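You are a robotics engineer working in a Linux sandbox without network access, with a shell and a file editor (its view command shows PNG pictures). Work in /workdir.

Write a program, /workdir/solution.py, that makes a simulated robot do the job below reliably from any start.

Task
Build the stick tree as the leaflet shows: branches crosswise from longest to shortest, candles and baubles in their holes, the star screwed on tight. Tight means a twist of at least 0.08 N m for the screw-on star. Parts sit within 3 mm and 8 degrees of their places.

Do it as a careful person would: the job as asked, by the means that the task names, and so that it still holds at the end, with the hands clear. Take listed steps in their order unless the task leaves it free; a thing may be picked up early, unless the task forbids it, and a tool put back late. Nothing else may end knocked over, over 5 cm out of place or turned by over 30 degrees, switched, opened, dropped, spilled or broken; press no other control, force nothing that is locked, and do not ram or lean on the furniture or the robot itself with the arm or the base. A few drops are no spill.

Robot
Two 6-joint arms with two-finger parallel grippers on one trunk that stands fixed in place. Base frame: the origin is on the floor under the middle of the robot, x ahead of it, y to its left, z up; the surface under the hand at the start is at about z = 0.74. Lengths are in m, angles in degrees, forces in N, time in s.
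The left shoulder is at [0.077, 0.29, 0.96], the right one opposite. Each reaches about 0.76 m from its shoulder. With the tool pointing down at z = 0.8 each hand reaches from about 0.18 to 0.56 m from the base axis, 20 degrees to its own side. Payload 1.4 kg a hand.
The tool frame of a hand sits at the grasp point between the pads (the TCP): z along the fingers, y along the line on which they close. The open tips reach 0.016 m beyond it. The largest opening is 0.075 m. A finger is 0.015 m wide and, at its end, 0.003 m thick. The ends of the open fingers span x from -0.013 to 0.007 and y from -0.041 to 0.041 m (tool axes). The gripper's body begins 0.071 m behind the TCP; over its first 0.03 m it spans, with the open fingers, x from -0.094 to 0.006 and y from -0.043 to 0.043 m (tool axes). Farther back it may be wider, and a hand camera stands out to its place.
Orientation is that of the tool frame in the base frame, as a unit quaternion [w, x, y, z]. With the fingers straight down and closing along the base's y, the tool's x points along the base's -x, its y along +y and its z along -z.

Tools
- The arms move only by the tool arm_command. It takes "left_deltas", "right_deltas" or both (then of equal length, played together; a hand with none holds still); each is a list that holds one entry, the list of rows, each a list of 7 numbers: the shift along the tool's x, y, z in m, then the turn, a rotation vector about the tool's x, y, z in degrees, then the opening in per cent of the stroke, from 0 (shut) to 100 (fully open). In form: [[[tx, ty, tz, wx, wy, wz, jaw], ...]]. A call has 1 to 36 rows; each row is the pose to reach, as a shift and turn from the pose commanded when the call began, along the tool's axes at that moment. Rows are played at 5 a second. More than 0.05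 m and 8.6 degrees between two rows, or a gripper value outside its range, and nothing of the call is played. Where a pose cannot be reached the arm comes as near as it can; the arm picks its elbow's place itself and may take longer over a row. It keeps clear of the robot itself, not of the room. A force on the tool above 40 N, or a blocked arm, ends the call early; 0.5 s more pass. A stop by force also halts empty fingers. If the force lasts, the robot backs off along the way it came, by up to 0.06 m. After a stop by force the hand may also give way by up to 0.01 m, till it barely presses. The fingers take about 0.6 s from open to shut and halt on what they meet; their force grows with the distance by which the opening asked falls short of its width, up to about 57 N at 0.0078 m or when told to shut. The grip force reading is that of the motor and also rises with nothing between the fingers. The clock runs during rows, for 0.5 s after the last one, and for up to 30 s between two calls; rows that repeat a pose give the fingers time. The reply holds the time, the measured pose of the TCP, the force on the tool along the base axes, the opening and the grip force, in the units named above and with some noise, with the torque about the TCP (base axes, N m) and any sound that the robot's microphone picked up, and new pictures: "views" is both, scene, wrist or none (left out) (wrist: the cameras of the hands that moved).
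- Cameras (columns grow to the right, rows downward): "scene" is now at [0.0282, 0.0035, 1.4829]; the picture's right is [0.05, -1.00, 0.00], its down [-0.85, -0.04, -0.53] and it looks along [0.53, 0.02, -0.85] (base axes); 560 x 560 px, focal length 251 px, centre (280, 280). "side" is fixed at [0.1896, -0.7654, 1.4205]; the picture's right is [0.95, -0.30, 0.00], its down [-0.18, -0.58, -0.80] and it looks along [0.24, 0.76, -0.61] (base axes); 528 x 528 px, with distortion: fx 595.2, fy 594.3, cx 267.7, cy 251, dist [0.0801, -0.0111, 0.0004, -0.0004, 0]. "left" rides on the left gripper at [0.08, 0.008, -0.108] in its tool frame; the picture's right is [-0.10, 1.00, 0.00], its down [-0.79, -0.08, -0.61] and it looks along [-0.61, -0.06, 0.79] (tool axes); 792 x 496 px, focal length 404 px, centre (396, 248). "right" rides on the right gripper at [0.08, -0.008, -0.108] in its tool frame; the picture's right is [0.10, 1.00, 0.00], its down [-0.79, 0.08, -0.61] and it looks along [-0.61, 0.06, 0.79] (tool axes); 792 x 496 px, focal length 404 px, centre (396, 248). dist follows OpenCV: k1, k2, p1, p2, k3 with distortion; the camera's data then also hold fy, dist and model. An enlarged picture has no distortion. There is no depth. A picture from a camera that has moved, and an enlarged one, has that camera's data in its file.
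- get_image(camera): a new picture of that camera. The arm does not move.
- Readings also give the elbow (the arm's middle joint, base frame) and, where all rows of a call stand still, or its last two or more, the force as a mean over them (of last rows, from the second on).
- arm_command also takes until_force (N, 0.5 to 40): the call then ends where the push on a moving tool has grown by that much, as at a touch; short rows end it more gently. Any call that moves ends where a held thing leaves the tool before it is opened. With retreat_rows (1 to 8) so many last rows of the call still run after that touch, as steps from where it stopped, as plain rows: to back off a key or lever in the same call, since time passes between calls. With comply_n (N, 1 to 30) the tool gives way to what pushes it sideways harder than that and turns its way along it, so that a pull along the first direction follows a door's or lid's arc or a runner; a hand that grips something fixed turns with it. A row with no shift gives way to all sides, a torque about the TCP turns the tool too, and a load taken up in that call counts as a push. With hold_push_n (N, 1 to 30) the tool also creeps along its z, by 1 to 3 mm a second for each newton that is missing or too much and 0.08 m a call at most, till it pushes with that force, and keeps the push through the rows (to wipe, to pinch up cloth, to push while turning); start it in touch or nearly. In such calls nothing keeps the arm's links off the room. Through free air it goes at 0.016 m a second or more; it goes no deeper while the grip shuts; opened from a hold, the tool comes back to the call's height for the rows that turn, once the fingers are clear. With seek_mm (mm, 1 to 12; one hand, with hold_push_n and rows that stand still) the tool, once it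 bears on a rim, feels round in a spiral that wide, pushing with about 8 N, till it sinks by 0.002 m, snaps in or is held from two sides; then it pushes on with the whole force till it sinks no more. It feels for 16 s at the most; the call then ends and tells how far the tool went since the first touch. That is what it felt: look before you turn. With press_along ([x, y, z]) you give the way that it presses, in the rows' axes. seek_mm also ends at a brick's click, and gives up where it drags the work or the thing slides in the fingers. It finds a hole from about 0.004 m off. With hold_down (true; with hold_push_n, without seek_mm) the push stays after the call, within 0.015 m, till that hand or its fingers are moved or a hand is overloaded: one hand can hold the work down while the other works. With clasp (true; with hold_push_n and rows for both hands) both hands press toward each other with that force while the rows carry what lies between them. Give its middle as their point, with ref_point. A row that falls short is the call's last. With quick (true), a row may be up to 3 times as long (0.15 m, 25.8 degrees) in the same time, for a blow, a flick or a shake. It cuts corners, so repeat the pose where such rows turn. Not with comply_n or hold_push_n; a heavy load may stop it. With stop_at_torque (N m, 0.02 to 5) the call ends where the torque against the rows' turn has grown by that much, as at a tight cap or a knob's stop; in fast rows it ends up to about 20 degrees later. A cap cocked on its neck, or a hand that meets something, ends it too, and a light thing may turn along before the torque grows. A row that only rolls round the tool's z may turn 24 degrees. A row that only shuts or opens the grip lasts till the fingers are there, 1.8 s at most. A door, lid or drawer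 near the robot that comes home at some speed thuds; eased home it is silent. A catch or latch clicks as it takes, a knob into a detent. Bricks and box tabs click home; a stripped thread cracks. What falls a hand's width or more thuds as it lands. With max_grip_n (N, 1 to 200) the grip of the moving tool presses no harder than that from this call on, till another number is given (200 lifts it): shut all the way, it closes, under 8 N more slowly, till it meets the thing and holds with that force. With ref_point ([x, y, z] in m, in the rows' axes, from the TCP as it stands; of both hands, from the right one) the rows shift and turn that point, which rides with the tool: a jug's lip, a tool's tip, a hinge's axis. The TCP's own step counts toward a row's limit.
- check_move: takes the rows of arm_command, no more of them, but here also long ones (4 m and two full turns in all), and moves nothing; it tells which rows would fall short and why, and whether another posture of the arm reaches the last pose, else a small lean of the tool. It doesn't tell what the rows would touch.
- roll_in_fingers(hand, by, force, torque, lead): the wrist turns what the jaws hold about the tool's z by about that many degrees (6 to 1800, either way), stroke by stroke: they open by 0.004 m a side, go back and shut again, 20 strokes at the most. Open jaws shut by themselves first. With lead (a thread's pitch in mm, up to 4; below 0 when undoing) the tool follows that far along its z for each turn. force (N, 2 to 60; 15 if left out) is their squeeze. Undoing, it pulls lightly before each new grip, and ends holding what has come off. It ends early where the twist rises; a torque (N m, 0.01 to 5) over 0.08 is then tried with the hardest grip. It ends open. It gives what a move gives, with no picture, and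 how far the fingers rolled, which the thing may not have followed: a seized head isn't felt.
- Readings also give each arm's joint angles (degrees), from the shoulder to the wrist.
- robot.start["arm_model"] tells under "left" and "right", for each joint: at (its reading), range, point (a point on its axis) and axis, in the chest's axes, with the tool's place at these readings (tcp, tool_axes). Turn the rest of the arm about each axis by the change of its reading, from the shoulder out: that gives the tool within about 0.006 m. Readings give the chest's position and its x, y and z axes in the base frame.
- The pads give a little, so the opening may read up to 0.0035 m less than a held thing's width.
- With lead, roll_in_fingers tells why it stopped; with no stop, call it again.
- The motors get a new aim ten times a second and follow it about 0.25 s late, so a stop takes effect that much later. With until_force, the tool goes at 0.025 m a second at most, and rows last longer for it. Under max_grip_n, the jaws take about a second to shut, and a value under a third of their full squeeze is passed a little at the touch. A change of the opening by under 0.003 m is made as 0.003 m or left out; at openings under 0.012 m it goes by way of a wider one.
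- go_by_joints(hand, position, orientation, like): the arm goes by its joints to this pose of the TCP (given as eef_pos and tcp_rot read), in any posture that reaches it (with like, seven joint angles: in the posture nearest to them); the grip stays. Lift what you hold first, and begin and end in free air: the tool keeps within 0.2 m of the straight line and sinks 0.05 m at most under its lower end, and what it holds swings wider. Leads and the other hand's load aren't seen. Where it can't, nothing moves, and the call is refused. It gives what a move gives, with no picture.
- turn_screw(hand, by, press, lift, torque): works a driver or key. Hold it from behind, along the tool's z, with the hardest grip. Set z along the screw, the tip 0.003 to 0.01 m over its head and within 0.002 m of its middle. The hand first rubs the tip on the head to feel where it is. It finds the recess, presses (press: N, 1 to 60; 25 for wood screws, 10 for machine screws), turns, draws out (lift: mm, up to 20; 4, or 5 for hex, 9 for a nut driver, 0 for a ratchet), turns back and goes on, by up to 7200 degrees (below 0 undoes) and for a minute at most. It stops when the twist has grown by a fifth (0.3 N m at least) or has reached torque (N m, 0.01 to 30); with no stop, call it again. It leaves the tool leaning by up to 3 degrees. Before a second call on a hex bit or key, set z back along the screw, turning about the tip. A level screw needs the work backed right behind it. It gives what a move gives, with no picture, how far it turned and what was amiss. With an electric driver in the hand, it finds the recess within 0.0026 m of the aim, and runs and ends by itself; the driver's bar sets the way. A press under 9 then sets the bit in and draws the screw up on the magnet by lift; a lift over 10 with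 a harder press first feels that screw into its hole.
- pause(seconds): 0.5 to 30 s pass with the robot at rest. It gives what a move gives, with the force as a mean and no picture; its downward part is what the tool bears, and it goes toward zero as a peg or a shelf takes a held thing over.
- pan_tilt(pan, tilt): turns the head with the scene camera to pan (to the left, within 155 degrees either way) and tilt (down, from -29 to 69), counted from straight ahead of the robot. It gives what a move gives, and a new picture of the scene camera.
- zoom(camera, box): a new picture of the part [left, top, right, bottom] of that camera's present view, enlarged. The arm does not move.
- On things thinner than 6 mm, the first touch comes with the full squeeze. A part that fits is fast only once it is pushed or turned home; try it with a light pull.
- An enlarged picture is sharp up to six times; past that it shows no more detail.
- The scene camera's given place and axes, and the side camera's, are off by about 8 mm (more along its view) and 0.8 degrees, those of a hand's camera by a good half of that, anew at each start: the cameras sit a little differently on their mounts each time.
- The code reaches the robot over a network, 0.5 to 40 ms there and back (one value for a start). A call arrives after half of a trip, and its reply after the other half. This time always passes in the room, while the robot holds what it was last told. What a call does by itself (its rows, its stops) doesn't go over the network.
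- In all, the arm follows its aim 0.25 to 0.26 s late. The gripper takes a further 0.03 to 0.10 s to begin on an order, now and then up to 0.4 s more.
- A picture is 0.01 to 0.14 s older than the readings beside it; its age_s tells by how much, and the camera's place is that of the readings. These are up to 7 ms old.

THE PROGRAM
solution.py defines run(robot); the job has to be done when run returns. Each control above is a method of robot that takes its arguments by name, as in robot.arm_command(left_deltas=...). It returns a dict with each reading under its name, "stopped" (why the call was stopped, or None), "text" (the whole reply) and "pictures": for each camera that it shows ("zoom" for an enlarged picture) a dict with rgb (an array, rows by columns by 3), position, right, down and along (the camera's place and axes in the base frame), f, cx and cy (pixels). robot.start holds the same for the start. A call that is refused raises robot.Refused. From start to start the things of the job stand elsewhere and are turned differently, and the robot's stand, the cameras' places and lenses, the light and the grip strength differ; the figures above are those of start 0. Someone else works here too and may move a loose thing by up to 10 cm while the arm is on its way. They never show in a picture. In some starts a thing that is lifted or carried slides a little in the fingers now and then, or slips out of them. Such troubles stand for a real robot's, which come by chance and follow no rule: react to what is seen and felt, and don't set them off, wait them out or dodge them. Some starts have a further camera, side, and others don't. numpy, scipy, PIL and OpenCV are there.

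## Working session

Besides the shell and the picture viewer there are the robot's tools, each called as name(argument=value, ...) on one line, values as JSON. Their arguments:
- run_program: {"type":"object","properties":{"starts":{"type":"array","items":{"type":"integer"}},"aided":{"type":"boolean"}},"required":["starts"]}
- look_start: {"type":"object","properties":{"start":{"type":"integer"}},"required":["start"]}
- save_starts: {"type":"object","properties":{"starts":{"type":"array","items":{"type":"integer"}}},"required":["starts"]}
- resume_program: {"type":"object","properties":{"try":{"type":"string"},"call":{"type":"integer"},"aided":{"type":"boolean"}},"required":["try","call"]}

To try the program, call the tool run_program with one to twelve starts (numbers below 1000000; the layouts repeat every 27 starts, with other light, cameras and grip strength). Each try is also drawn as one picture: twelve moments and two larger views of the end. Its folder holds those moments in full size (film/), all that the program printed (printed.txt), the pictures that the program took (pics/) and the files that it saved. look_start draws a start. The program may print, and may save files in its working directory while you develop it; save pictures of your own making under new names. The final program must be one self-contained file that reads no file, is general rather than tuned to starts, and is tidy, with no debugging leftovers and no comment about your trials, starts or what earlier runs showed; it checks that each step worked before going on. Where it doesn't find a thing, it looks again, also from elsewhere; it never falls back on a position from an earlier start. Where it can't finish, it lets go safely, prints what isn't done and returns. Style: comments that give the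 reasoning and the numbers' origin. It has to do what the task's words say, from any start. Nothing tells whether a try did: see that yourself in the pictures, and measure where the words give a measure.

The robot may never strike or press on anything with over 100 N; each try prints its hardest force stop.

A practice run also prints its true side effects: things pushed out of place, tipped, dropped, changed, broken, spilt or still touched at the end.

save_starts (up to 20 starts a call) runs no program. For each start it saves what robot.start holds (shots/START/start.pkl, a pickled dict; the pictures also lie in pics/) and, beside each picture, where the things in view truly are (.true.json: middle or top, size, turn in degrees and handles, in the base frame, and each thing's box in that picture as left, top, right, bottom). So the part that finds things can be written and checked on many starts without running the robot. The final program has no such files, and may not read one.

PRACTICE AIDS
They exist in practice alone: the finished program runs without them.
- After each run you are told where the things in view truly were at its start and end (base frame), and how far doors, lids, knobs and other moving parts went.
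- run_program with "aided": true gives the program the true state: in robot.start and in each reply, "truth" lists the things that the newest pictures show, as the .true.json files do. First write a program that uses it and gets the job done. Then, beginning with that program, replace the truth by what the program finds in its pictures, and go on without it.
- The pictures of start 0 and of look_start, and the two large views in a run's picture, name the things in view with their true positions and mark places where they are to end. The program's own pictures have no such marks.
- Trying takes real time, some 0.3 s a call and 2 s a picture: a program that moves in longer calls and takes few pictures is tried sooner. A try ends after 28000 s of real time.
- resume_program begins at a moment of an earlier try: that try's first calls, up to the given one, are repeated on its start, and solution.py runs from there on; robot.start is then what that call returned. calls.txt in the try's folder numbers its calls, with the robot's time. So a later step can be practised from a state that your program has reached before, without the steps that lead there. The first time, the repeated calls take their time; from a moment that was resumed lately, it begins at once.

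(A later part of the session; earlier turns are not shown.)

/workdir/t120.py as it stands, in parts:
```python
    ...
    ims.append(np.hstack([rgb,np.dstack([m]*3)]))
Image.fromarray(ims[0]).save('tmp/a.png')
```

run_program(starts=[105,106,107,108,109,110,111,112,113,114,115,116], aided=false)

```text
start 105: the program ran to its end; ended at 1741 s after 956 calls; force stops 0; side effects: none; picture: runs/033_start105/film.png
truly, at the start (base frame, m): square trunk rod middle [0.574, 0.125, 0.855], turned -90.0 degrees; tree branch middle [0.449, 0.312, 0.759], turned -90.0 degrees; tree branch middle [0.509, -0.212, 0.759], turned -90.0 degrees; tree branch middle [0.305, -0.024, 0.759], turned 60.0 degrees; tree branch middle [0.516, 0.374, 0.759], turned -96.0 degrees; tree branch middle [0.327, 0.256, 0.759], turned 92.0 degrees; tree branch middle [0.449, -0.212, 0.759], turned -90.0 degrees; tree branch middle [0.336, -0.248, 0.759], turned -110.0 degrees; tree branch middle [0.371, 0.427, 0.759], turned 173.0 degrees; wooden candle middle [0.572, 0.215, 0.783], turned -90.0 degrees; wooden candle middle [0.572, -0.115, 0.783], turned -90.0 degrees; wooden candle middle [0.572, 0.27, 0.783], turned -90.0 degrees; wooden candle middle [0.572, -0.17, 0.783], turned -90.0 degrees; wooden bauble middle [0.276, 0.203, 0.754], turned -105.0 degrees; wooden bauble middle [0.523, -0.063, 0.764], turned 33.0 degrees; wooden bauble middle [0.483, 0.147, 0.764], turned -43.0 degrees
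truly, at the end (base frame, m): square trunk rod middle [0.448, 0.049, 0.875], turned -95.0 degrees; tree branch middle [0.448, 0.049, 0.819], turned -91.0 degrees; tree branch middle [0.448, 0.049, 0.839], turned 177.0 degrees; tree branch middle [0.448, 0.049, 0.859], turned 87.0 degrees; tree branch middle [0.448, 0.049, 0.879], turned 177.0 degrees; tree branch middle [0.447, 0.049, 0.899], turned 87.0 degrees; tree branch middle [0.447, 0.049, 0.919], turned 177.0 degrees; tree branch middle [0.447, 0.049, 0.939], turned -93.0 degrees; tree branch middle [0.447, 0.049, 0.959], turned 177.0 degrees; wooden candle middle [0.346, 0.053, 0.868], turned -91.0 degrees; wooden candle middle [0.451, 0.163, 0.848], turned 177.0 degrees; wooden candle middle [0.549, 0.044, 0.868], turned -169.0 degrees; wooden candle middle [0.445, -0.066, 0.848], turned -18.0 degrees; wooden bauble middle [0.499, 0.046, 0.931], turned -155.0 degrees; wooden bauble middle [0.444, -0.015, 0.911], turned 44.0 degrees; wooden bauble middle [0.452, 0.112, 0.911], turned 39.0 degrees
The tree is built, and the star is tight.

start 106: the program ran to its end; ended at 1703 s after 972 calls; force stops 0; side effects: none; picture: runs/033_start106/film.png
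truly, at the start (base frame, m): square trunk rod middle [0.624, 0.025, 0.855], turned -90.0 degrees; tree branch middle [0.499, 0.212, 0.759], turned -90.0 degrees; tree branch middle [0.559, -0.312, 0.759], turned -90.0 degrees; tree branch middle [0.439, -0.312, 0.759], turned -90.0 degrees; tree branch middle [0.569, 0.328, 0.759], turned -92.0 degrees; tree branch middle [0.369, 0.096, 0.759], turned -133.0 degrees; tree branch middle [0.347, -0.178, 0.759], turned -94.0 degrees; tree branch middle [0.379, -0.312, 0.759], turned -90.0 degrees; tree branch middle [0.395, 0.241, 0.759], turned 142.0 degrees; wooden candle middle [0.622, 0.115, 0.783], turned -90.0 degrees; wooden candle middle [0.622, -0.215, 0.783], turned -90.0 degrees; wooden candle middle [0.622, 0.17, 0.783], turned -90.0 degrees; wooden candle middle [0.622, -0.27, 0.783], turned -90.0 degrees; wooden bauble middle [0.416, -0.015, 0.764], turned 171.0 degrees; wooden bauble middle [0.487, -0.334, 0.764], turned 12.0 degrees; wooden bauble middle [0.51, 0.058, 0.764], turned -82.0 degrees
truly, at the end (base frame, m): square trunk rod middle [0.496, -0.048, 0.875], turned -94.0 degrees; tree branch middle [0.496, -0.048, 0.819], turned -91.0 degrees; tree branch middle [0.496, -0.049, 0.839], turned -1.0 degrees; tree branch middle [0.496, -0.048, 0.859], turned -92.0 degrees; tree branch middle [0.496, -0.048, 0.879], turned 178.0 degrees; tree branch middle [0.496, -0.048, 0.899], turned -92.0 degrees; tree branch middle [0.496, -0.048, 0.919], turned 178.0 degrees; tree branch middle [0.496, -0.048, 0.939], turned 88.0 degrees; tree branch middle [0.496, -0.048, 0.959], turned 177.0 degrees; wooden candle middle [0.494, -0.163, 0.848], turned -76.0 degrees; wooden candle middle [0.598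, -0.051, 0.868], turned -24.0 degrees; wooden candle middle [0.499, 0.065, 0.848], turned -170.0 degrees; wooden candle middle [0.395, -0.046, 0.868], turned -93.0 degrees; wooden bauble middle [0.494, -0.112, 0.911], turned -107.0 degrees; wooden bauble middle [0.548, -0.05, 0.931], turned 71.0 degrees; wooden bauble middle [0.499, 0.015, 0.911], turned -154.0 degrees
Trouble: the branch 1 is not where it was.
The tree is built, and the star is tight.

start 107: the program ran to its end; ended at 1944 s after 1027 calls; force stops 0; side effects: none; picture: runs/033_start107/film.png
truly, at the start (base frame, m): square trunk rod middle [0.574, 0.025, 0.855], turned -90.0 degrees; tree branch middle [0.449, 0.212, 0.759], turned -90.0 degrees; tree branch middle [0.509, -0.312, 0.759], turned -90.0 degrees; tree branch middle [0.389, -0.312, 0.759], turned -90.0 degrees; tree branch middle [0.509, 0.212, 0.759], turned -90.0 degrees; tree branch middle [0.284, 0.18, 0.759], turned 88.0 degrees; tree branch middle [0.449, -0.312, 0.759], turned -90.0 degrees; tree branch middle [0.317, -0.375, 0.759], turned 127.0 degrees; tree branch middle [0.329, 0.021, 0.759], turned 15.0 degrees; wooden candle middle [0.572, 0.115, 0.783], turned -90.0 degrees; wooden candle middle [0.572, -0.215, 0.783], turned -90.0 degrees; wooden candle middle [0.572, 0.17, 0.783], turned -90.0 degrees; wooden candle middle [0.572, -0.27, 0.783], turned -90.0 degrees; wooden bauble middle [0.314, 0.302, 0.764], turned 116.0 degrees; wooden bauble middle [0.474, -0.165, 0.764], turned -169.0 degrees; wooden bauble middle [0.589, 0.263, 0.766], turned -104.0 degrees
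truly, at the end (base frame, m): square trunk rod middle [0.45, -0.05, 0.875], turned -94.0 degrees; tree branch middle [0.45, -0.05, 0.819], turned -91.0 degrees; tree branch middle [0.45, -0.05, 0.839], turned -1.0 degrees; tree branch middle [0.45, -0.05, 0.859], turned -92.0 degrees; tree branch middle [0.45, -0.05, 0.879], turned -2.0 degrees; tree branch middle [0.45, -0.049, 0.899], turned 89.0 degrees; tree branch middle [0.45, -0.049, 0.919], turned 178.0 degrees; tree branch middle [0.45, -0.049, 0.939], turned -92.0 degrees; tree branch middle [0.45, -0.049, 0.959], turned -2.0 degrees; wooden candle middle [0.449, -0.164, 0.848], turned 6.0 degrees; wooden candle middle [0.348, -0.048, 0.868], turned -102.0 degrees; wooden candle middle [0.451, 0.064, 0.848], turned -166.0 degrees; wooden candle middle [0.551, -0.052, 0.868], turned -4.0 degrees; wooden bauble middle [0.399, -0.048, 0.931], turned 52.0 degrees; wooden bauble middle [0.449, -0.113, 0.911], turned -46.0 degrees; wooden bauble middle [0.452, 0.014, 0.911], turned 165.0 degrees
Trouble: the bauble is not where it was.
Trouble: the fingers missed the bauble.
Trouble: the bauble is not where it was.
The tree is built, and the star is tight.

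start 108: the program ran to its end; ended at 1699 s after 921 calls; force stops 0; side effects: none; picture: runs/033_start108/film.png
truly, at the start (base frame, m): square trunk rod middle [0.574, 0.075, 0.855], turned -90.0 degrees; tree branch middle [0.449, 0.262, 0.759], turned -90.0 degrees; tree branch middle [0.509, -0.262, 0.759], turned -90.0 degrees; tree branch middle [0.394, -0.296, 0.759], turned 101.0 degrees; tree branch middle [0.505, 0.351, 0.759], turned -88.0 degrees; tree branch middle [0.308, 0.357, 0.759], turned -131.0 degrees; tree branch middle [0.41, -0.091, 0.759], turned 5.0 degrees; tree branch middle [0.3, -0.312, 0.759], turned -50.0 degrees; tree branch middle [0.282, -0.012, 0.759], turned -54.0 degrees; wooden candle middle [0.572, 0.165, 0.783], turned -90.0 degrees; wooden candle middle [0.572, -0.165, 0.783], turned -90.0 degrees; wooden candle middle [0.572, 0.22, 0.783], turned -90.0 degrees; wooden candle middle [0.572, -0.22, 0.783], turned -90.0 degrees; wooden bauble middle [0.593, -0.043, 0.764], turned -40.0 degrees; wooden bauble middle [0.603, -0.222, 0.755], turned 79.0 degrees; wooden bauble middle [0.4, 0.227, 0.764], turned 155.0 degrees
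truly, at the end (base frame, m): square trunk rod middle [0.45, 0.001, 0.875], turned -94.0 degrees; tree branch middle [0.45, 0.001, 0.819], turned -91.0 degrees; tree branch middle [0.45, 0.001, 0.839], turned 179.0 degrees; tree branch middle [0.45, 0.001, 0.859], turned 88.0 degrees; tree branch middle [0.45, 0.001, 0.879], turned -2.0 degrees; tree branch middle [0.451, 0.001, 0.899], turned 88.0 degrees; tree branch middle [0.451, 0.001, 0.919], turned -2.0 degrees; tree branch middle [0.451, 0.001, 0.939], turned 88.0 degrees; tree branch middle [0.451, 0.001, 0.959], turned -2.0 degrees; wooden candle middle [0.448, -0.113, 0.848], turned -74.0 degrees; wooden candle middle [0.552, -0.002, 0.868], turned -16.0 degrees; wooden candle middle [0.453, 0.115, 0.848], turned -168.0 degrees; wooden candle middle [0.349, 0.003, 0.868], turned -104.0 degrees; wooden bauble middle [0.448, -0.064, 0.911], turned -23.0 degrees; wooden bauble middle [0.453, 0.064, 0.911], turned 133.0 degrees; wooden bauble middle [0.502, -0.001, 0.931], turned 134.0 degrees
Trouble: the star is not where it was.
The tree is built, and the star is tight.

start 109: the program ran to its end; ended at 1855 s after 1005 calls; force stops 0; side effects: none; picture: runs/033_start109/film.png
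truly, at the start (base frame, m): square trunk rod middle [0.574, 0.075, 0.855], turned -90.0 degrees; tree branch middle [0.443, 0.39, 0.759], turned -3.0 degrees; tree branch middle [0.509, -0.262, 0.759], turned -90.0 degrees; tree branch middle [0.417, -0.302, 0.759], turned -110.0 degrees; tree branch middle [0.509, 0.262, 0.759], turned -90.0 degrees; tree branch middle [0.318, 0.266, 0.759], turned 100.0 degrees; tree branch middle [0.286, -0.019, 0.759], turned -122.0 degrees; tree branch middle [0.309, -0.202, 0.759], turned -104.0 degrees; tree branch middle [0.402, 0.208, 0.759], turned 94.0 degrees; wooden candle middle [0.572, 0.165, 0.783], turned -90.0 degrees; wooden candle middle [0.572, -0.165, 0.783], turned -90.0 degrees; wooden candle middle [0.572, 0.22, 0.783], turned -90.0 degrees; wooden candle middle [0.572, -0.22, 0.783], turned -90.0 degrees; wooden bauble middle [0.448, 0.231, 0.764], turned -134.0 degrees; wooden bauble middle [0.572, -0.275, 0.766], turned -90.0 degrees; wooden bauble middle [0.349, 0.152, 0.764], turned 174.0 degrees
truly, at the end (base frame, m): square trunk rod middle [0.45, 0.001, 0.875], turned -94.0 degrees; tree branch middle [0.45, 0.002, 0.819], turned -91.0 degrees; tree branch middle [0.45, 0.001, 0.839], turned 179.0 degrees; tree branch middle [0.45, 0.001, 0.859], turned -91.0 degrees; tree branch middle [0.45, 0.001, 0.879], turned -2.0 degrees; tree branch middle [0.451, 0.001, 0.899], turned 88.0 degrees; tree branch middle [0.451, 0.002, 0.919], turned 177.0 degrees; tree branch middle [0.451, 0.002, 0.939], turned -93.0 degrees; tree branch middle [0.451, 0.001, 0.959], turned 177.0 degrees; wooden candle middle [0.448, -0.112, 0.848], turned -79.0 degrees; wooden candle middle [0.552, 0.0, 0.868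], turned -16.0 degrees; wooden candle middle [0.453, 0.116, 0.848], turned -164.0 degrees; wooden candle middle [0.349, 0.003, 0.868], turned -107.0 degrees; wooden bauble middle [0.453, 0.065, 0.911], turned 134.0 degrees; wooden bauble middle [0.448, -0.062, 0.911], turned 3.0 degrees; wooden bauble middle [0.502, -0.001, 0.931], turned -179.0 degrees
Trouble: there is no way to take the bauble.
Trouble: there is no way to take the bauble.
Trouble: there is no way to take the bauble.
Trouble: there is no way to take the bauble.
The tree is built, and the star is tight.

start 110: the program ran to its end; ended at 1782 s after 988 calls; force stops 0; side effects: none; picture: runs/033_start110/film.png
truly, at the start (base frame, m): square trunk rod middle [0.574, 0.125, 0.855], turned -90.0 degrees; tree branch middle [0.362, 0.426, 0.759], turned -95.0 degrees; tree branch middle [0.534, -0.24, 0.759], turned -90.0 degrees; tree branch middle [0.389, -0.212, 0.759], turned -90.0 degrees; tree branch middle [0.515, 0.238, 0.759], turned 79.0 degrees; tree branch middle [0.281, 0.393, 0.759], turned -105.0 degrees; tree branch middle [0.449, -0.212, 0.759], turned -90.0 degrees; tree branch middle [0.306, 0.067, 0.759], turned 61.0 degrees; tree branch middle [0.515, 0.445, 0.759], turned -177.0 degrees; wooden candle middle [0.572, 0.215, 0.783], turned -90.0 degrees; wooden candle middle [0.572, -0.115, 0.783], turned -90.0 degrees; wooden candle middle [0.572, 0.27, 0.783], turned -90.0 degrees; wooden candle middle [0.572, -0.17, 0.783], turned -90.0 degrees; wooden bauble middle [0.542, 0.404, 0.757], turned 66.0 degrees; wooden bauble middle [0.61, -0.18, 0.755], turned -12.0 degrees; wooden bauble middle [0.38, 0.218, 0.764], turned -91.0 degrees
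truly, at the end (base frame, m): square trunk rod middle [0.449, 0.05, 0.875], turned -94.0 degrees; tree branch middle [0.449, 0.05, 0.819], turned 89.0 degrees; tree branch middle [0.449, 0.05, 0.839], turned 178.0 degrees; tree branch middle [0.449, 0.05, 0.859], turned -92.0 degrees; tree branch middle [0.449, 0.05, 0.879], turned 178.0 degrees; tree branch middle [0.449, 0.05, 0.899], turned 88.0 degrees; tree branch middle [0.449, 0.051, 0.919], turned 177.0 degrees; tree branch middle [0.449, 0.051, 0.939], turned 87.0 degrees; tree branch middle [0.449, 0.051, 0.959], turned 177.0 degrees; wooden candle middle [0.347, 0.054, 0.868], turned -80.0 degrees; wooden candle middle [0.451, 0.164, 0.848], turned -179.0 degrees; wooden candle middle [0.551, 0.047, 0.868], turned 174.0 degrees; wooden candle middle [0.448, -0.064, 0.848], turned -19.0 degrees; wooden bauble middle [0.398, 0.053, 0.931], turned -107.0 degrees; wooden bauble middle [0.447, -0.013, 0.911], turned 96.0 degrees; wooden bauble middle [0.501, 0.048, 0.931], turned -103.0 degrees
Trouble: the bauble lies otherwise than it seemed.
Trouble: the bauble sits badly in the fingers.
The tree is built, and the star is tight.

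start 111: the program ran to its end; ended at 1768 s after 1000 calls; force stops 0; side effects: none; picture: runs/033_start111/film.png
truly, at the start (base frame, m): square trunk rod middle [0.574, 0.125, 0.855], turned -90.0 degrees; tree branch middle [0.449, 0.312, 0.759], turned -90.0 degrees; tree branch middle [0.476, -0.27, 0.759], turned 80.0 degrees; tree branch middle [0.389, -0.212, 0.759], turned -90.0 degrees; tree branch middle [0.519, 0.404, 0.759], turned -97.0 degrees; tree branch middle [0.301, 0.335, 0.759], turned 115.0 degrees; tree branch middle [0.304, -0.165, 0.759], turned -37.0 degrees; tree branch middle [0.331, 0.007, 0.759], turned -89.0 degrees; tree branch middle [0.259, 0.031, 0.75], turned 83.0 degrees; wooden candle middle [0.572, 0.215, 0.783], turned -90.0 degrees; wooden candle middle [0.572, -0.115, 0.783], turned -90.0 degrees; wooden candle middle [0.572, 0.27, 0.783], turned -90.0 degrees; wooden candle middle [0.572, -0.17, 0.783], turned -90.0 degrees; wooden bauble middle [0.531, 0.149, 0.764], turned -29.0 degrees; wooden bauble middle [0.613, -0.279, 0.755], turned 123.0 degrees; wooden bauble middle [0.515, 0.276, 0.764], turned -42.0 degrees
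truly, at the end (base frame, m): square trunk rod middle [0.448, 0.05, 0.875], turned -94.0 degrees; tree branch middle [0.448, 0.05, 0.819], turned 88.0 degrees; tree branch middle [0.448, 0.049, 0.839], turned -1.0 degrees; tree branch middle [0.448, 0.049, 0.859], turned -91.0 degrees; tree branch middle [0.448, 0.05, 0.879], turned 179.0 degrees; tree branch middle [0.448, 0.05, 0.899], turned 89.0 degrees; tree branch middle [0.448, 0.05, 0.919], turned -2.0 degrees; tree branch middle [0.448, 0.05, 0.939], turned -92.0 degrees; tree branch middle [0.448, 0.05, 0.959], turned -2.0 degrees; wooden candle middle [0.347, 0.052, 0.868], turned -74.0 degrees; wooden candle middle [0.452, 0.164, 0.848], turned 177.0 degrees; wooden candle middle [0.55, 0.048, 0.868], turned 178.0 degrees; wooden candle middle [0.445, -0.064, 0.848], turned -17.0 degrees; wooden bauble middle [0.45, 0.113, 0.911], turned -49.0 degrees; wooden bauble middle [0.397, 0.051, 0.931], turned 116.0 degrees; wooden bauble middle [0.5, 0.048, 0.931], turned -109.0 degrees
Trouble: the star slipped out of the fingers.
The tree is built, and the star is tight.

start 112: the program ran to its end; ended at 1833 s after 1028 calls; force stops 0; side effects: none; picture: runs/033_start112/film.png
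truly, at the start (base frame, m): square trunk rod middle [0.574, 0.125, 0.855], turned -90.0 degrees; tree branch middle [0.449, 0.312, 0.759], turned -90.0 degrees; tree branch middle [0.525, -0.16, 0.759], turned 83.0 degrees; tree branch middle [0.433, -0.21, 0.759], turned -107.0 degrees; tree branch middle [0.366, 0.369, 0.759], turned 77.0 degrees; tree branch middle [0.29, 0.124, 0.759], turned -54.0 degrees; tree branch middle [0.313, -0.149, 0.759], turned -88.0 degrees; tree branch middle [0.264, -0.014, 0.755], turned -85.0 degrees; tree branch middle [0.485, 0.138, 0.759], turned -178.0 degrees; wooden candle middle [0.572, 0.215, 0.783], turned -90.0 degrees; wooden candle middle [0.572, -0.115, 0.783], turned -90.0 degrees; wooden candle middle [0.572, 0.27, 0.783], turned -90.0 degrees; wooden candle middle [0.572, -0.17, 0.783], turned -90.0 degrees; wooden bauble middle [0.501, 0.2, 0.764], turned -147.0 degrees; wooden bauble middle [0.604, -0.163, 0.755], turned 72.0 degrees; wooden bauble middle [0.547, 0.167, 0.764], turned -171.0 degrees
truly, at the end (base frame, m): square trunk rod middle [0.448, 0.051, 0.875], turned -95.0 degrees; tree branch middle [0.449, 0.051, 0.819], turned -92.0 degrees; tree branch middle [0.449, 0.051, 0.839], turned -3.0 degrees; tree branch middle [0.449, 0.051, 0.859], turned -93.0 degrees; tree branch middle [0.448, 0.051, 0.879], turned -3.0 degrees; tree branch middle [0.448, 0.051, 0.899], turned -93.0 degrees; tree branch middle [0.448, 0.051, 0.919], turned 176.0 degrees; tree branch middle [0.448, 0.051, 0.939], turned -94.0 degrees; tree branch middle [0.448, 0.051, 0.959], turned -4.0 degrees; wooden candle middle [0.347, 0.056, 0.868], turned -70.0 degrees; wooden candle middle [0.453, 0.165, 0.848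], turned 172.0 degrees; wooden candle middle [0.55, 0.046, 0.868], turned -168.0 degrees; wooden candle middle [0.444, -0.063, 0.848], turned -21.0 degrees; wooden bauble middle [0.452, 0.115, 0.911], turned 165.0 degrees; wooden bauble middle [0.444, -0.013, 0.911], turned 155.0 degrees; wooden bauble middle [0.397, 0.055, 0.931], turned -140.0 degrees
Trouble: the branch 3 is not where it was.
Trouble: the branch 3 slipped out of the fingers.
Trouble: the branch 4 slipped out of the fingers.
The tree is built, and the star is tight.

start 113: the program ran to its end; ended at 1746 s after 968 calls; force stops 0; side effects: none; picture: runs/033_start113/film.png
truly, at the start (base frame, m): square trunk rod middle [0.524, 0.125, 0.855], turned -90.0 degrees; tree branch middle [0.399, 0.312, 0.759], turned -90.0 degrees; tree branch middle [0.459, -0.212, 0.759], turned -90.0 degrees; tree branch middle [0.339, -0.212, 0.759], turned -90.0 degrees; tree branch middle [0.459, 0.279, 0.759], turned 91.0 degrees; tree branch middle [0.334, 0.344, 0.759], turned -83.0 degrees; tree branch middle [0.399, -0.212, 0.759], turned -90.0 degrees; tree branch middle [0.257, -0.153, 0.759], turned -72.0 degrees; tree branch middle [0.267, 0.111, 0.759], turned -177.0 degrees; wooden candle middle [0.522, 0.215, 0.783], turned -90.0 degrees; wooden candle middle [0.522, -0.115, 0.783], turned -90.0 degrees; wooden candle middle [0.522, 0.27, 0.783], turned -90.0 degrees; wooden candle middle [0.522, -0.17, 0.783], turned -90.0 degrees; wooden bauble middle [0.499, 0.073, 0.764], turned 15.0 degrees; wooden bauble middle [0.482, -0.061, 0.764], turned -119.0 degrees; wooden bauble middle [0.357, 0.144, 0.764], turned -157.0 degrees
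truly, at the end (base frame, m): square trunk rod middle [0.398, 0.051, 0.875], turned -95.0 degrees; tree branch middle [0.399, 0.051, 0.819], turned 88.0 degrees; tree branch middle [0.398, 0.051, 0.839], turned 178.0 degrees; tree branch middle [0.398, 0.051, 0.859], turned -93.0 degrees; tree branch middle [0.398, 0.051, 0.879], turned 177.0 degrees; tree branch middle [0.398, 0.051, 0.899], turned 87.0 degrees; tree branch middle [0.398, 0.051, 0.919], turned 177.0 degrees; tree branch middle [0.398, 0.051, 0.939], turned -93.0 degrees; tree branch middle [0.398, 0.051, 0.959], turned 177.0 degrees; wooden candle middle [0.5, 0.047, 0.868], turned -169.0 degrees; wooden candle middle [0.403, 0.165, 0.848], turned 179.0 degrees; wooden candle middle [0.297, 0.055, 0.868], turned -95.0 degrees; wooden candle middle [0.395, -0.063, 0.848], turned -11.0 degrees; wooden bauble middle [0.402, 0.115, 0.911], turned -129.0 degrees; wooden bauble middle [0.396, -0.013, 0.911], turned -110.0 degrees; wooden bauble middle [0.45, 0.048, 0.931], turned 127.0 degrees
Trouble: an arm fell short.
The tree is built, and the star is tight.

start 114: the program ran to its end; ended at 1832 s after 1019 calls; force stops 0; side effects: none; picture: runs/033_start114/film.png
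truly, at the start (base frame, m): square trunk rod middle [0.524, -0.025, 0.855], turned -90.0 degrees; tree branch middle [0.399, 0.162, 0.759], turned -90.0 degrees; tree branch middle [0.444, -0.344, 0.759], turned -71.0 degrees; tree branch middle [0.339, -0.362, 0.759], turned -90.0 degrees; tree branch middle [0.459, 0.162, 0.759], turned -90.0 degrees; tree branch middle [0.238, 0.077, 0.759], turned 71.0 degrees; tree branch middle [0.266, -0.176, 0.759], turned -151.0 degrees; tree branch middle [0.24, -0.293, 0.759], turned -92.0 degrees; tree branch middle [0.339, 0.108, 0.759], turned 127.0 degrees; wooden candle middle [0.522, 0.065, 0.783], turned -90.0 degrees; wooden candle middle [0.522, -0.265, 0.783], turned -90.0 degrees; wooden candle middle [0.522, 0.12, 0.783], turned -90.0 degrees; wooden candle middle [0.522, -0.32, 0.783], turned -90.0 degrees; wooden bauble middle [0.519, 0.023, 0.764], turned -93.0 degrees; wooden bauble middle [0.23, -0.401, 0.764], turned -76.0 degrees; wooden bauble middle [0.316, 0.185, 0.764], turned -148.0 degrees
truly, at the end (base frame, m): square trunk rod middle [0.397, -0.096, 0.875], turned -96.0 degrees; tree branch middle [0.397, -0.096, 0.819], turned -93.0 degrees; tree branch middle [0.397, -0.096, 0.839], turned -3.0 degrees; tree branch middle [0.397, -0.096, 0.859], turned 86.0 degrees; tree branch middle [0.397, -0.096, 0.879], turned 176.0 degrees; tree branch middle [0.397, -0.096, 0.899], turned 86.0 degrees; tree branch middle [0.397, -0.096, 0.919], turned 176.0 degrees; tree branch middle [0.397, -0.096, 0.939], turned -94.0 degrees; tree branch middle [0.397, -0.096, 0.959], turned 176.0 degrees; wooden candle middle [0.39, -0.21, 0.848], turned -6.0 degrees; wooden candle middle [0.296, -0.09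, 0.868], turned -87.0 degrees; wooden candle middle [0.404, 0.018, 0.848], turned -163.0 degrees; wooden candle middle [0.498, -0.102, 0.868], turned 0.0 degrees; wooden bauble middle [0.402, -0.032, 0.911], turned -132.0 degrees; wooden bauble middle [0.393, -0.16, 0.911], turned 104.0 degrees; wooden bauble middle [0.449, -0.1, 0.931], turned -139.0 degrees
The tree is built, and the star is tight.

start 115: the program ran to its end; ended at 1590 s after 878 calls; force stops 0; side effects: none; picture: runs/033_start115/film.png
truly, at the start (base frame, m): square trunk rod middle [0.524, 0.025, 0.855], turned -90.0 degrees; tree branch middle [0.399, 0.212, 0.759], turned -90.0 degrees; tree branch middle [0.459, -0.312, 0.759], turned -90.0 degrees; tree branch middle [0.277, -0.38, 0.759], turned -102.0 degrees; tree branch middle [0.459, 0.212, 0.759], turned -90.0 degrees; tree branch middle [0.241, 0.206, 0.759], turned 88.0 degrees; tree branch middle [0.399, -0.312, 0.759], turned -90.0 degrees; tree branch middle [0.273, -0.209, 0.759], turned 68.0 degrees; tree branch middle [0.339, 0.212, 0.759], turned -90.0 degrees; wooden candle middle [0.522, 0.115, 0.783], turned -90.0 degrees; wooden candle middle [0.522, -0.215, 0.783], turned -90.0 degrees; wooden candle middle [0.522, 0.17, 0.783], turned -90.0 degrees; wooden candle middle [0.522, -0.27, 0.783], turned -90.0 degrees; wooden bauble middle [0.361, 0.04, 0.764], turned 155.0 degrees; wooden bauble middle [0.502, -0.153, 0.764], turned 42.0 degrees; wooden bauble middle [0.357, 0.344, 0.764], turned -112.0 degrees
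truly, at the end (base frame, m): square trunk rod middle [0.402, -0.05, 0.875], turned -94.0 degrees; tree branch middle [0.402, -0.05, 0.819], turned -91.0 degrees; tree branch middle [0.402, -0.05, 0.839], turned -2.0 degrees; tree branch middle [0.402, -0.05, 0.859], turned 88.0 degrees; tree branch middle [0.402, -0.05, 0.879], turned -2.0 degrees; tree branch middle [0.402, -0.05, 0.899], turned 87.0 degrees; tree branch middle [0.402, -0.05, 0.919], turned 177.0 degrees; tree branch middle [0.402, -0.05, 0.939], turned 87.0 degrees; tree branch middle [0.402, -0.05, 0.959], turned 177.0 degrees; wooden candle middle [0.404, 0.064, 0.848], turned -170.0 degrees; wooden candle middle [0.401, -0.164, 0.848], turned -14.0 degrees; wooden candle middle [0.3, -0.047, 0.868], turned -89.0 degrees; wooden candle middle [0.503, -0.053, 0.868], turned -78.0 degrees; wooden bauble middle [0.399, -0.114, 0.911], turned -165.0 degrees; wooden bauble middle [0.351, -0.047, 0.931], turned -2.0 degrees; wooden bauble middle [0.405, 0.014, 0.911], turned 122.0 degrees
Trouble: an arm fell short.
The tree is built, and the star is tight.

start 116: the program ran to its end; ended at 2024 s after 1187 calls; force stops 0; side effects: none; picture: runs/033_start116/film.png
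truly, at the start (base frame, m): square trunk rod middle [0.524, 0.025, 0.855], turned -90.0 degrees; tree branch middle [0.399, 0.212, 0.759], turned -90.0 degrees; tree branch middle [0.459, -0.312, 0.759], turned -90.0 degrees; tree branch middle [0.339, -0.312, 0.759], turned -90.0 degrees; tree branch middle [0.323, 0.213, 0.759], turned -94.0 degrees; tree branch middle [0.255, 0.191, 0.759], turned -81.0 degrees; tree branch middle [0.248, -0.31, 0.759], turned 103.0 degrees; tree branch middle [0.262, -0.003, 0.759], turned 76.0 degrees; tree branch middle [0.34, 0.044, 0.759], turned -3.0 degrees; wooden candle middle [0.522, 0.115, 0.783], turned -90.0 degrees; wooden candle middle [0.522, -0.215, 0.783], turned -90.0 degrees; wooden candle middle [0.522, 0.17, 0.783], turned -90.0 degrees; wooden candle middle [0.522, -0.27, 0.783], turned -90.0 degrees; wooden bauble middle [0.482, 0.081, 0.764], turned 170.0 degrees; wooden bauble middle [0.313, -0.103, 0.764], turned 87.0 degrees; wooden bauble middle [0.546, 0.066, 0.764], turned -101.0 degrees
truly, at the end (base frame, m): square trunk rod middle [0.399, -0.049, 0.875], turned -95.0 degrees; tree branch middle [0.399, -0.049, 0.819], turned -91.0 degrees; tree branch middle [0.399, -0.049, 0.839], turned 178.0 degrees; tree branch middle [0.399, -0.049, 0.859], turned -92.0 degrees; tree branch middle [0.399, -0.049, 0.879], turned 177.0 degrees; tree branch middle [0.399, -0.049, 0.899], turned -93.0 degrees; tree branch middle [0.399, -0.049, 0.919], turned 177.0 degrees; tree branch middle [0.399, -0.049, 0.939], turned 87.0 degrees; tree branch middle [0.399, -0.049, 0.959], turned -3.0 degrees; wooden candle middle [0.397, -0.163, 0.848], turned 2.0 degrees; wooden candle middle [0.298, -0.046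, 0.868], turned -100.0 degrees; wooden candle middle [0.402, 0.065, 0.848], turned -166.0 degrees; wooden candle middle [0.501, -0.052, 0.868], turned -8.0 degrees; wooden bauble middle [0.403, 0.015, 0.911], turned 117.0 degrees; wooden bauble middle [0.397, -0.113, 0.911], turned 98.0 degrees; wooden bauble middle [0.451, -0.052, 0.931], turned -118.0 degrees
Trouble: the bauble has slid in the fingers.
Trouble: the bauble does not find its hole.
Trouble: the bauble has slid in the fingers.
Trouble: the star slipped out of the fingers.
The tree is built, and the star is tight.
```

```bash
cd /workdir && cp solution.py good_033.py && cp -r src src_bak14; ls runs/033_start105 runs/033_start105/film; ls runs/033_start105/pics | wc -l; ls runs/033_start105/pics | tail -8; python -c "
from PIL import Image; import glob
for f in ['runs/033_start105/film.png']+sorted(glob.glob('runs/033_start105/film/*.png')): print(f, Image.open(f).size)"; df -h /workdir | tail -1
```

```text
runs/033_start105:
calls.txt
film
film.png
pics
printed.txt
solution.py

runs/033_start105/film:
00_0s.png
01_45s.png
02_111s.png
03_174s.png
04_247s.png
05_401s.png
06_561s.png
07_870s.png
08_1026s.png
09_1211s.png
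10_1496s.png
11_1741s.png
778
985_right.json
985_right.png
991_zoom.json
991_zoom.png
993_right.json
993_right.png
999_zoom.json
999_zoom.png
runs/033_start105/film.png (1280, 1000)
runs/033_start105/film/00_0s.png (640, 400)
runs/033_start105/film/01_45s.png (640, 400)
runs/033_start105/film/02_111s.png (640, 400)
runs/033_start105/film/03_174s.png (640, 400)
runs/033_start105/film/04_247s.png (640, 400)
runs/033_start105/film/05_401s.png (640, 400)
runs/033_start105/film/06_561s.png (640, 400)
runs/033_start105/film/07_870s.png (640, 400)
runs/033_start105/film/08_1026s.png (640, 400)
runs/033_start105/film/09_1211s.png (640, 400)
runs/033_start105/film/10_1496s.png (640, 400)
runs/033_start105/film/11_1741s.png (640, 400)
/dev/vda        252G   14G   68G  18% /
```

View /workdir/runs/033_start105/film.png

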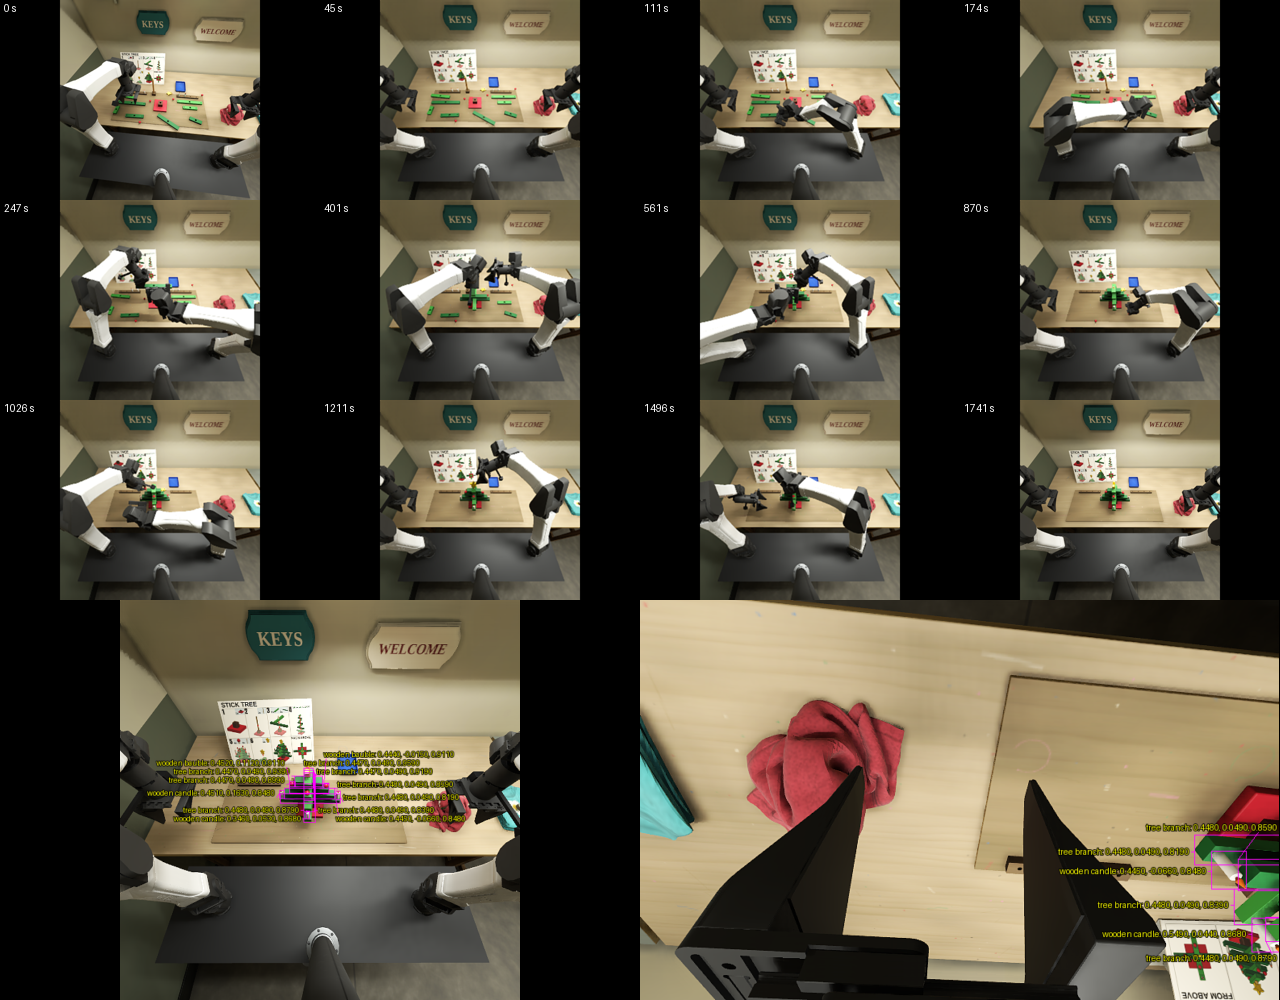

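```bash
cd /workdir && cat > endm.py <<'E'
"""endm.py RUNNO : last zoom of each try -> tmp/a.png ; star close-ups -> tmp/b.png"""
import sys,glob,os,json,cv2,numpy as np
def num(f): return int(os.path.basename(f).split('_')[0])
def grid(ims,cols):
    while len(ims)%cols: ims.append(0*ims[0])
    return np.vstack([np.hstack(ims[i:i+cols]) for i in range(0,len(ims),cols)])
A=[];B=[]
for d in sorted(glob.glob('runs/%s_*'%sys.argv[1])):
    P=sorted(glob.glob(d+'/pics/*.png'),key=num); z=[f for f in P if 'zoom' in f][-1]
    im=cv2.resize(cv2.imread(z),(380,380),interpolation=cv2.INTER_AREA); tag=d.split('start')[-1]
    cv2.putText(im,tag,(5,22),0,0.7,(0,255,255),2); A.append(im)
    after=[f for f in P if num(f)>num(z)]
    if not after: B.append(0*im); continue
    im=cv2.imread(after[0]); hsv=cv2.cvtColor(im,cv2.COLOR_BGR2HSV)
    m=((hsv[...,0]>17)&(hsv[...,0]<32)&(hsv[...,1]>170)&(hsv[...,2]>60)).astype(np.uint8); m[260:]=0
    n,lab,st,c=cv2.connectedComponentsWithStats(m); k=1+np.argmax(st[1:,4]) if n>1 else 0; u,v=c[k].astype(int)
    big=cv2.copyMakeBorder(im,200,200,200,200,0); im=cv2.resize(big[v+200-110:v+200+70,u+200-90:u+200+90][::-1,::-1],(380,380),interpolation=cv2.INTER_CUBIC)
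    cv2.putText(im,tag,(5,22),0,0.7,(0,255,255),2); B.append(im)
cv2.imwrite('tmp/a.png',grid(A,4)); cv2.imwrite('tmp/b.png',grid(B,4))
E
python endm.py 033
```

```text
(no output)
```

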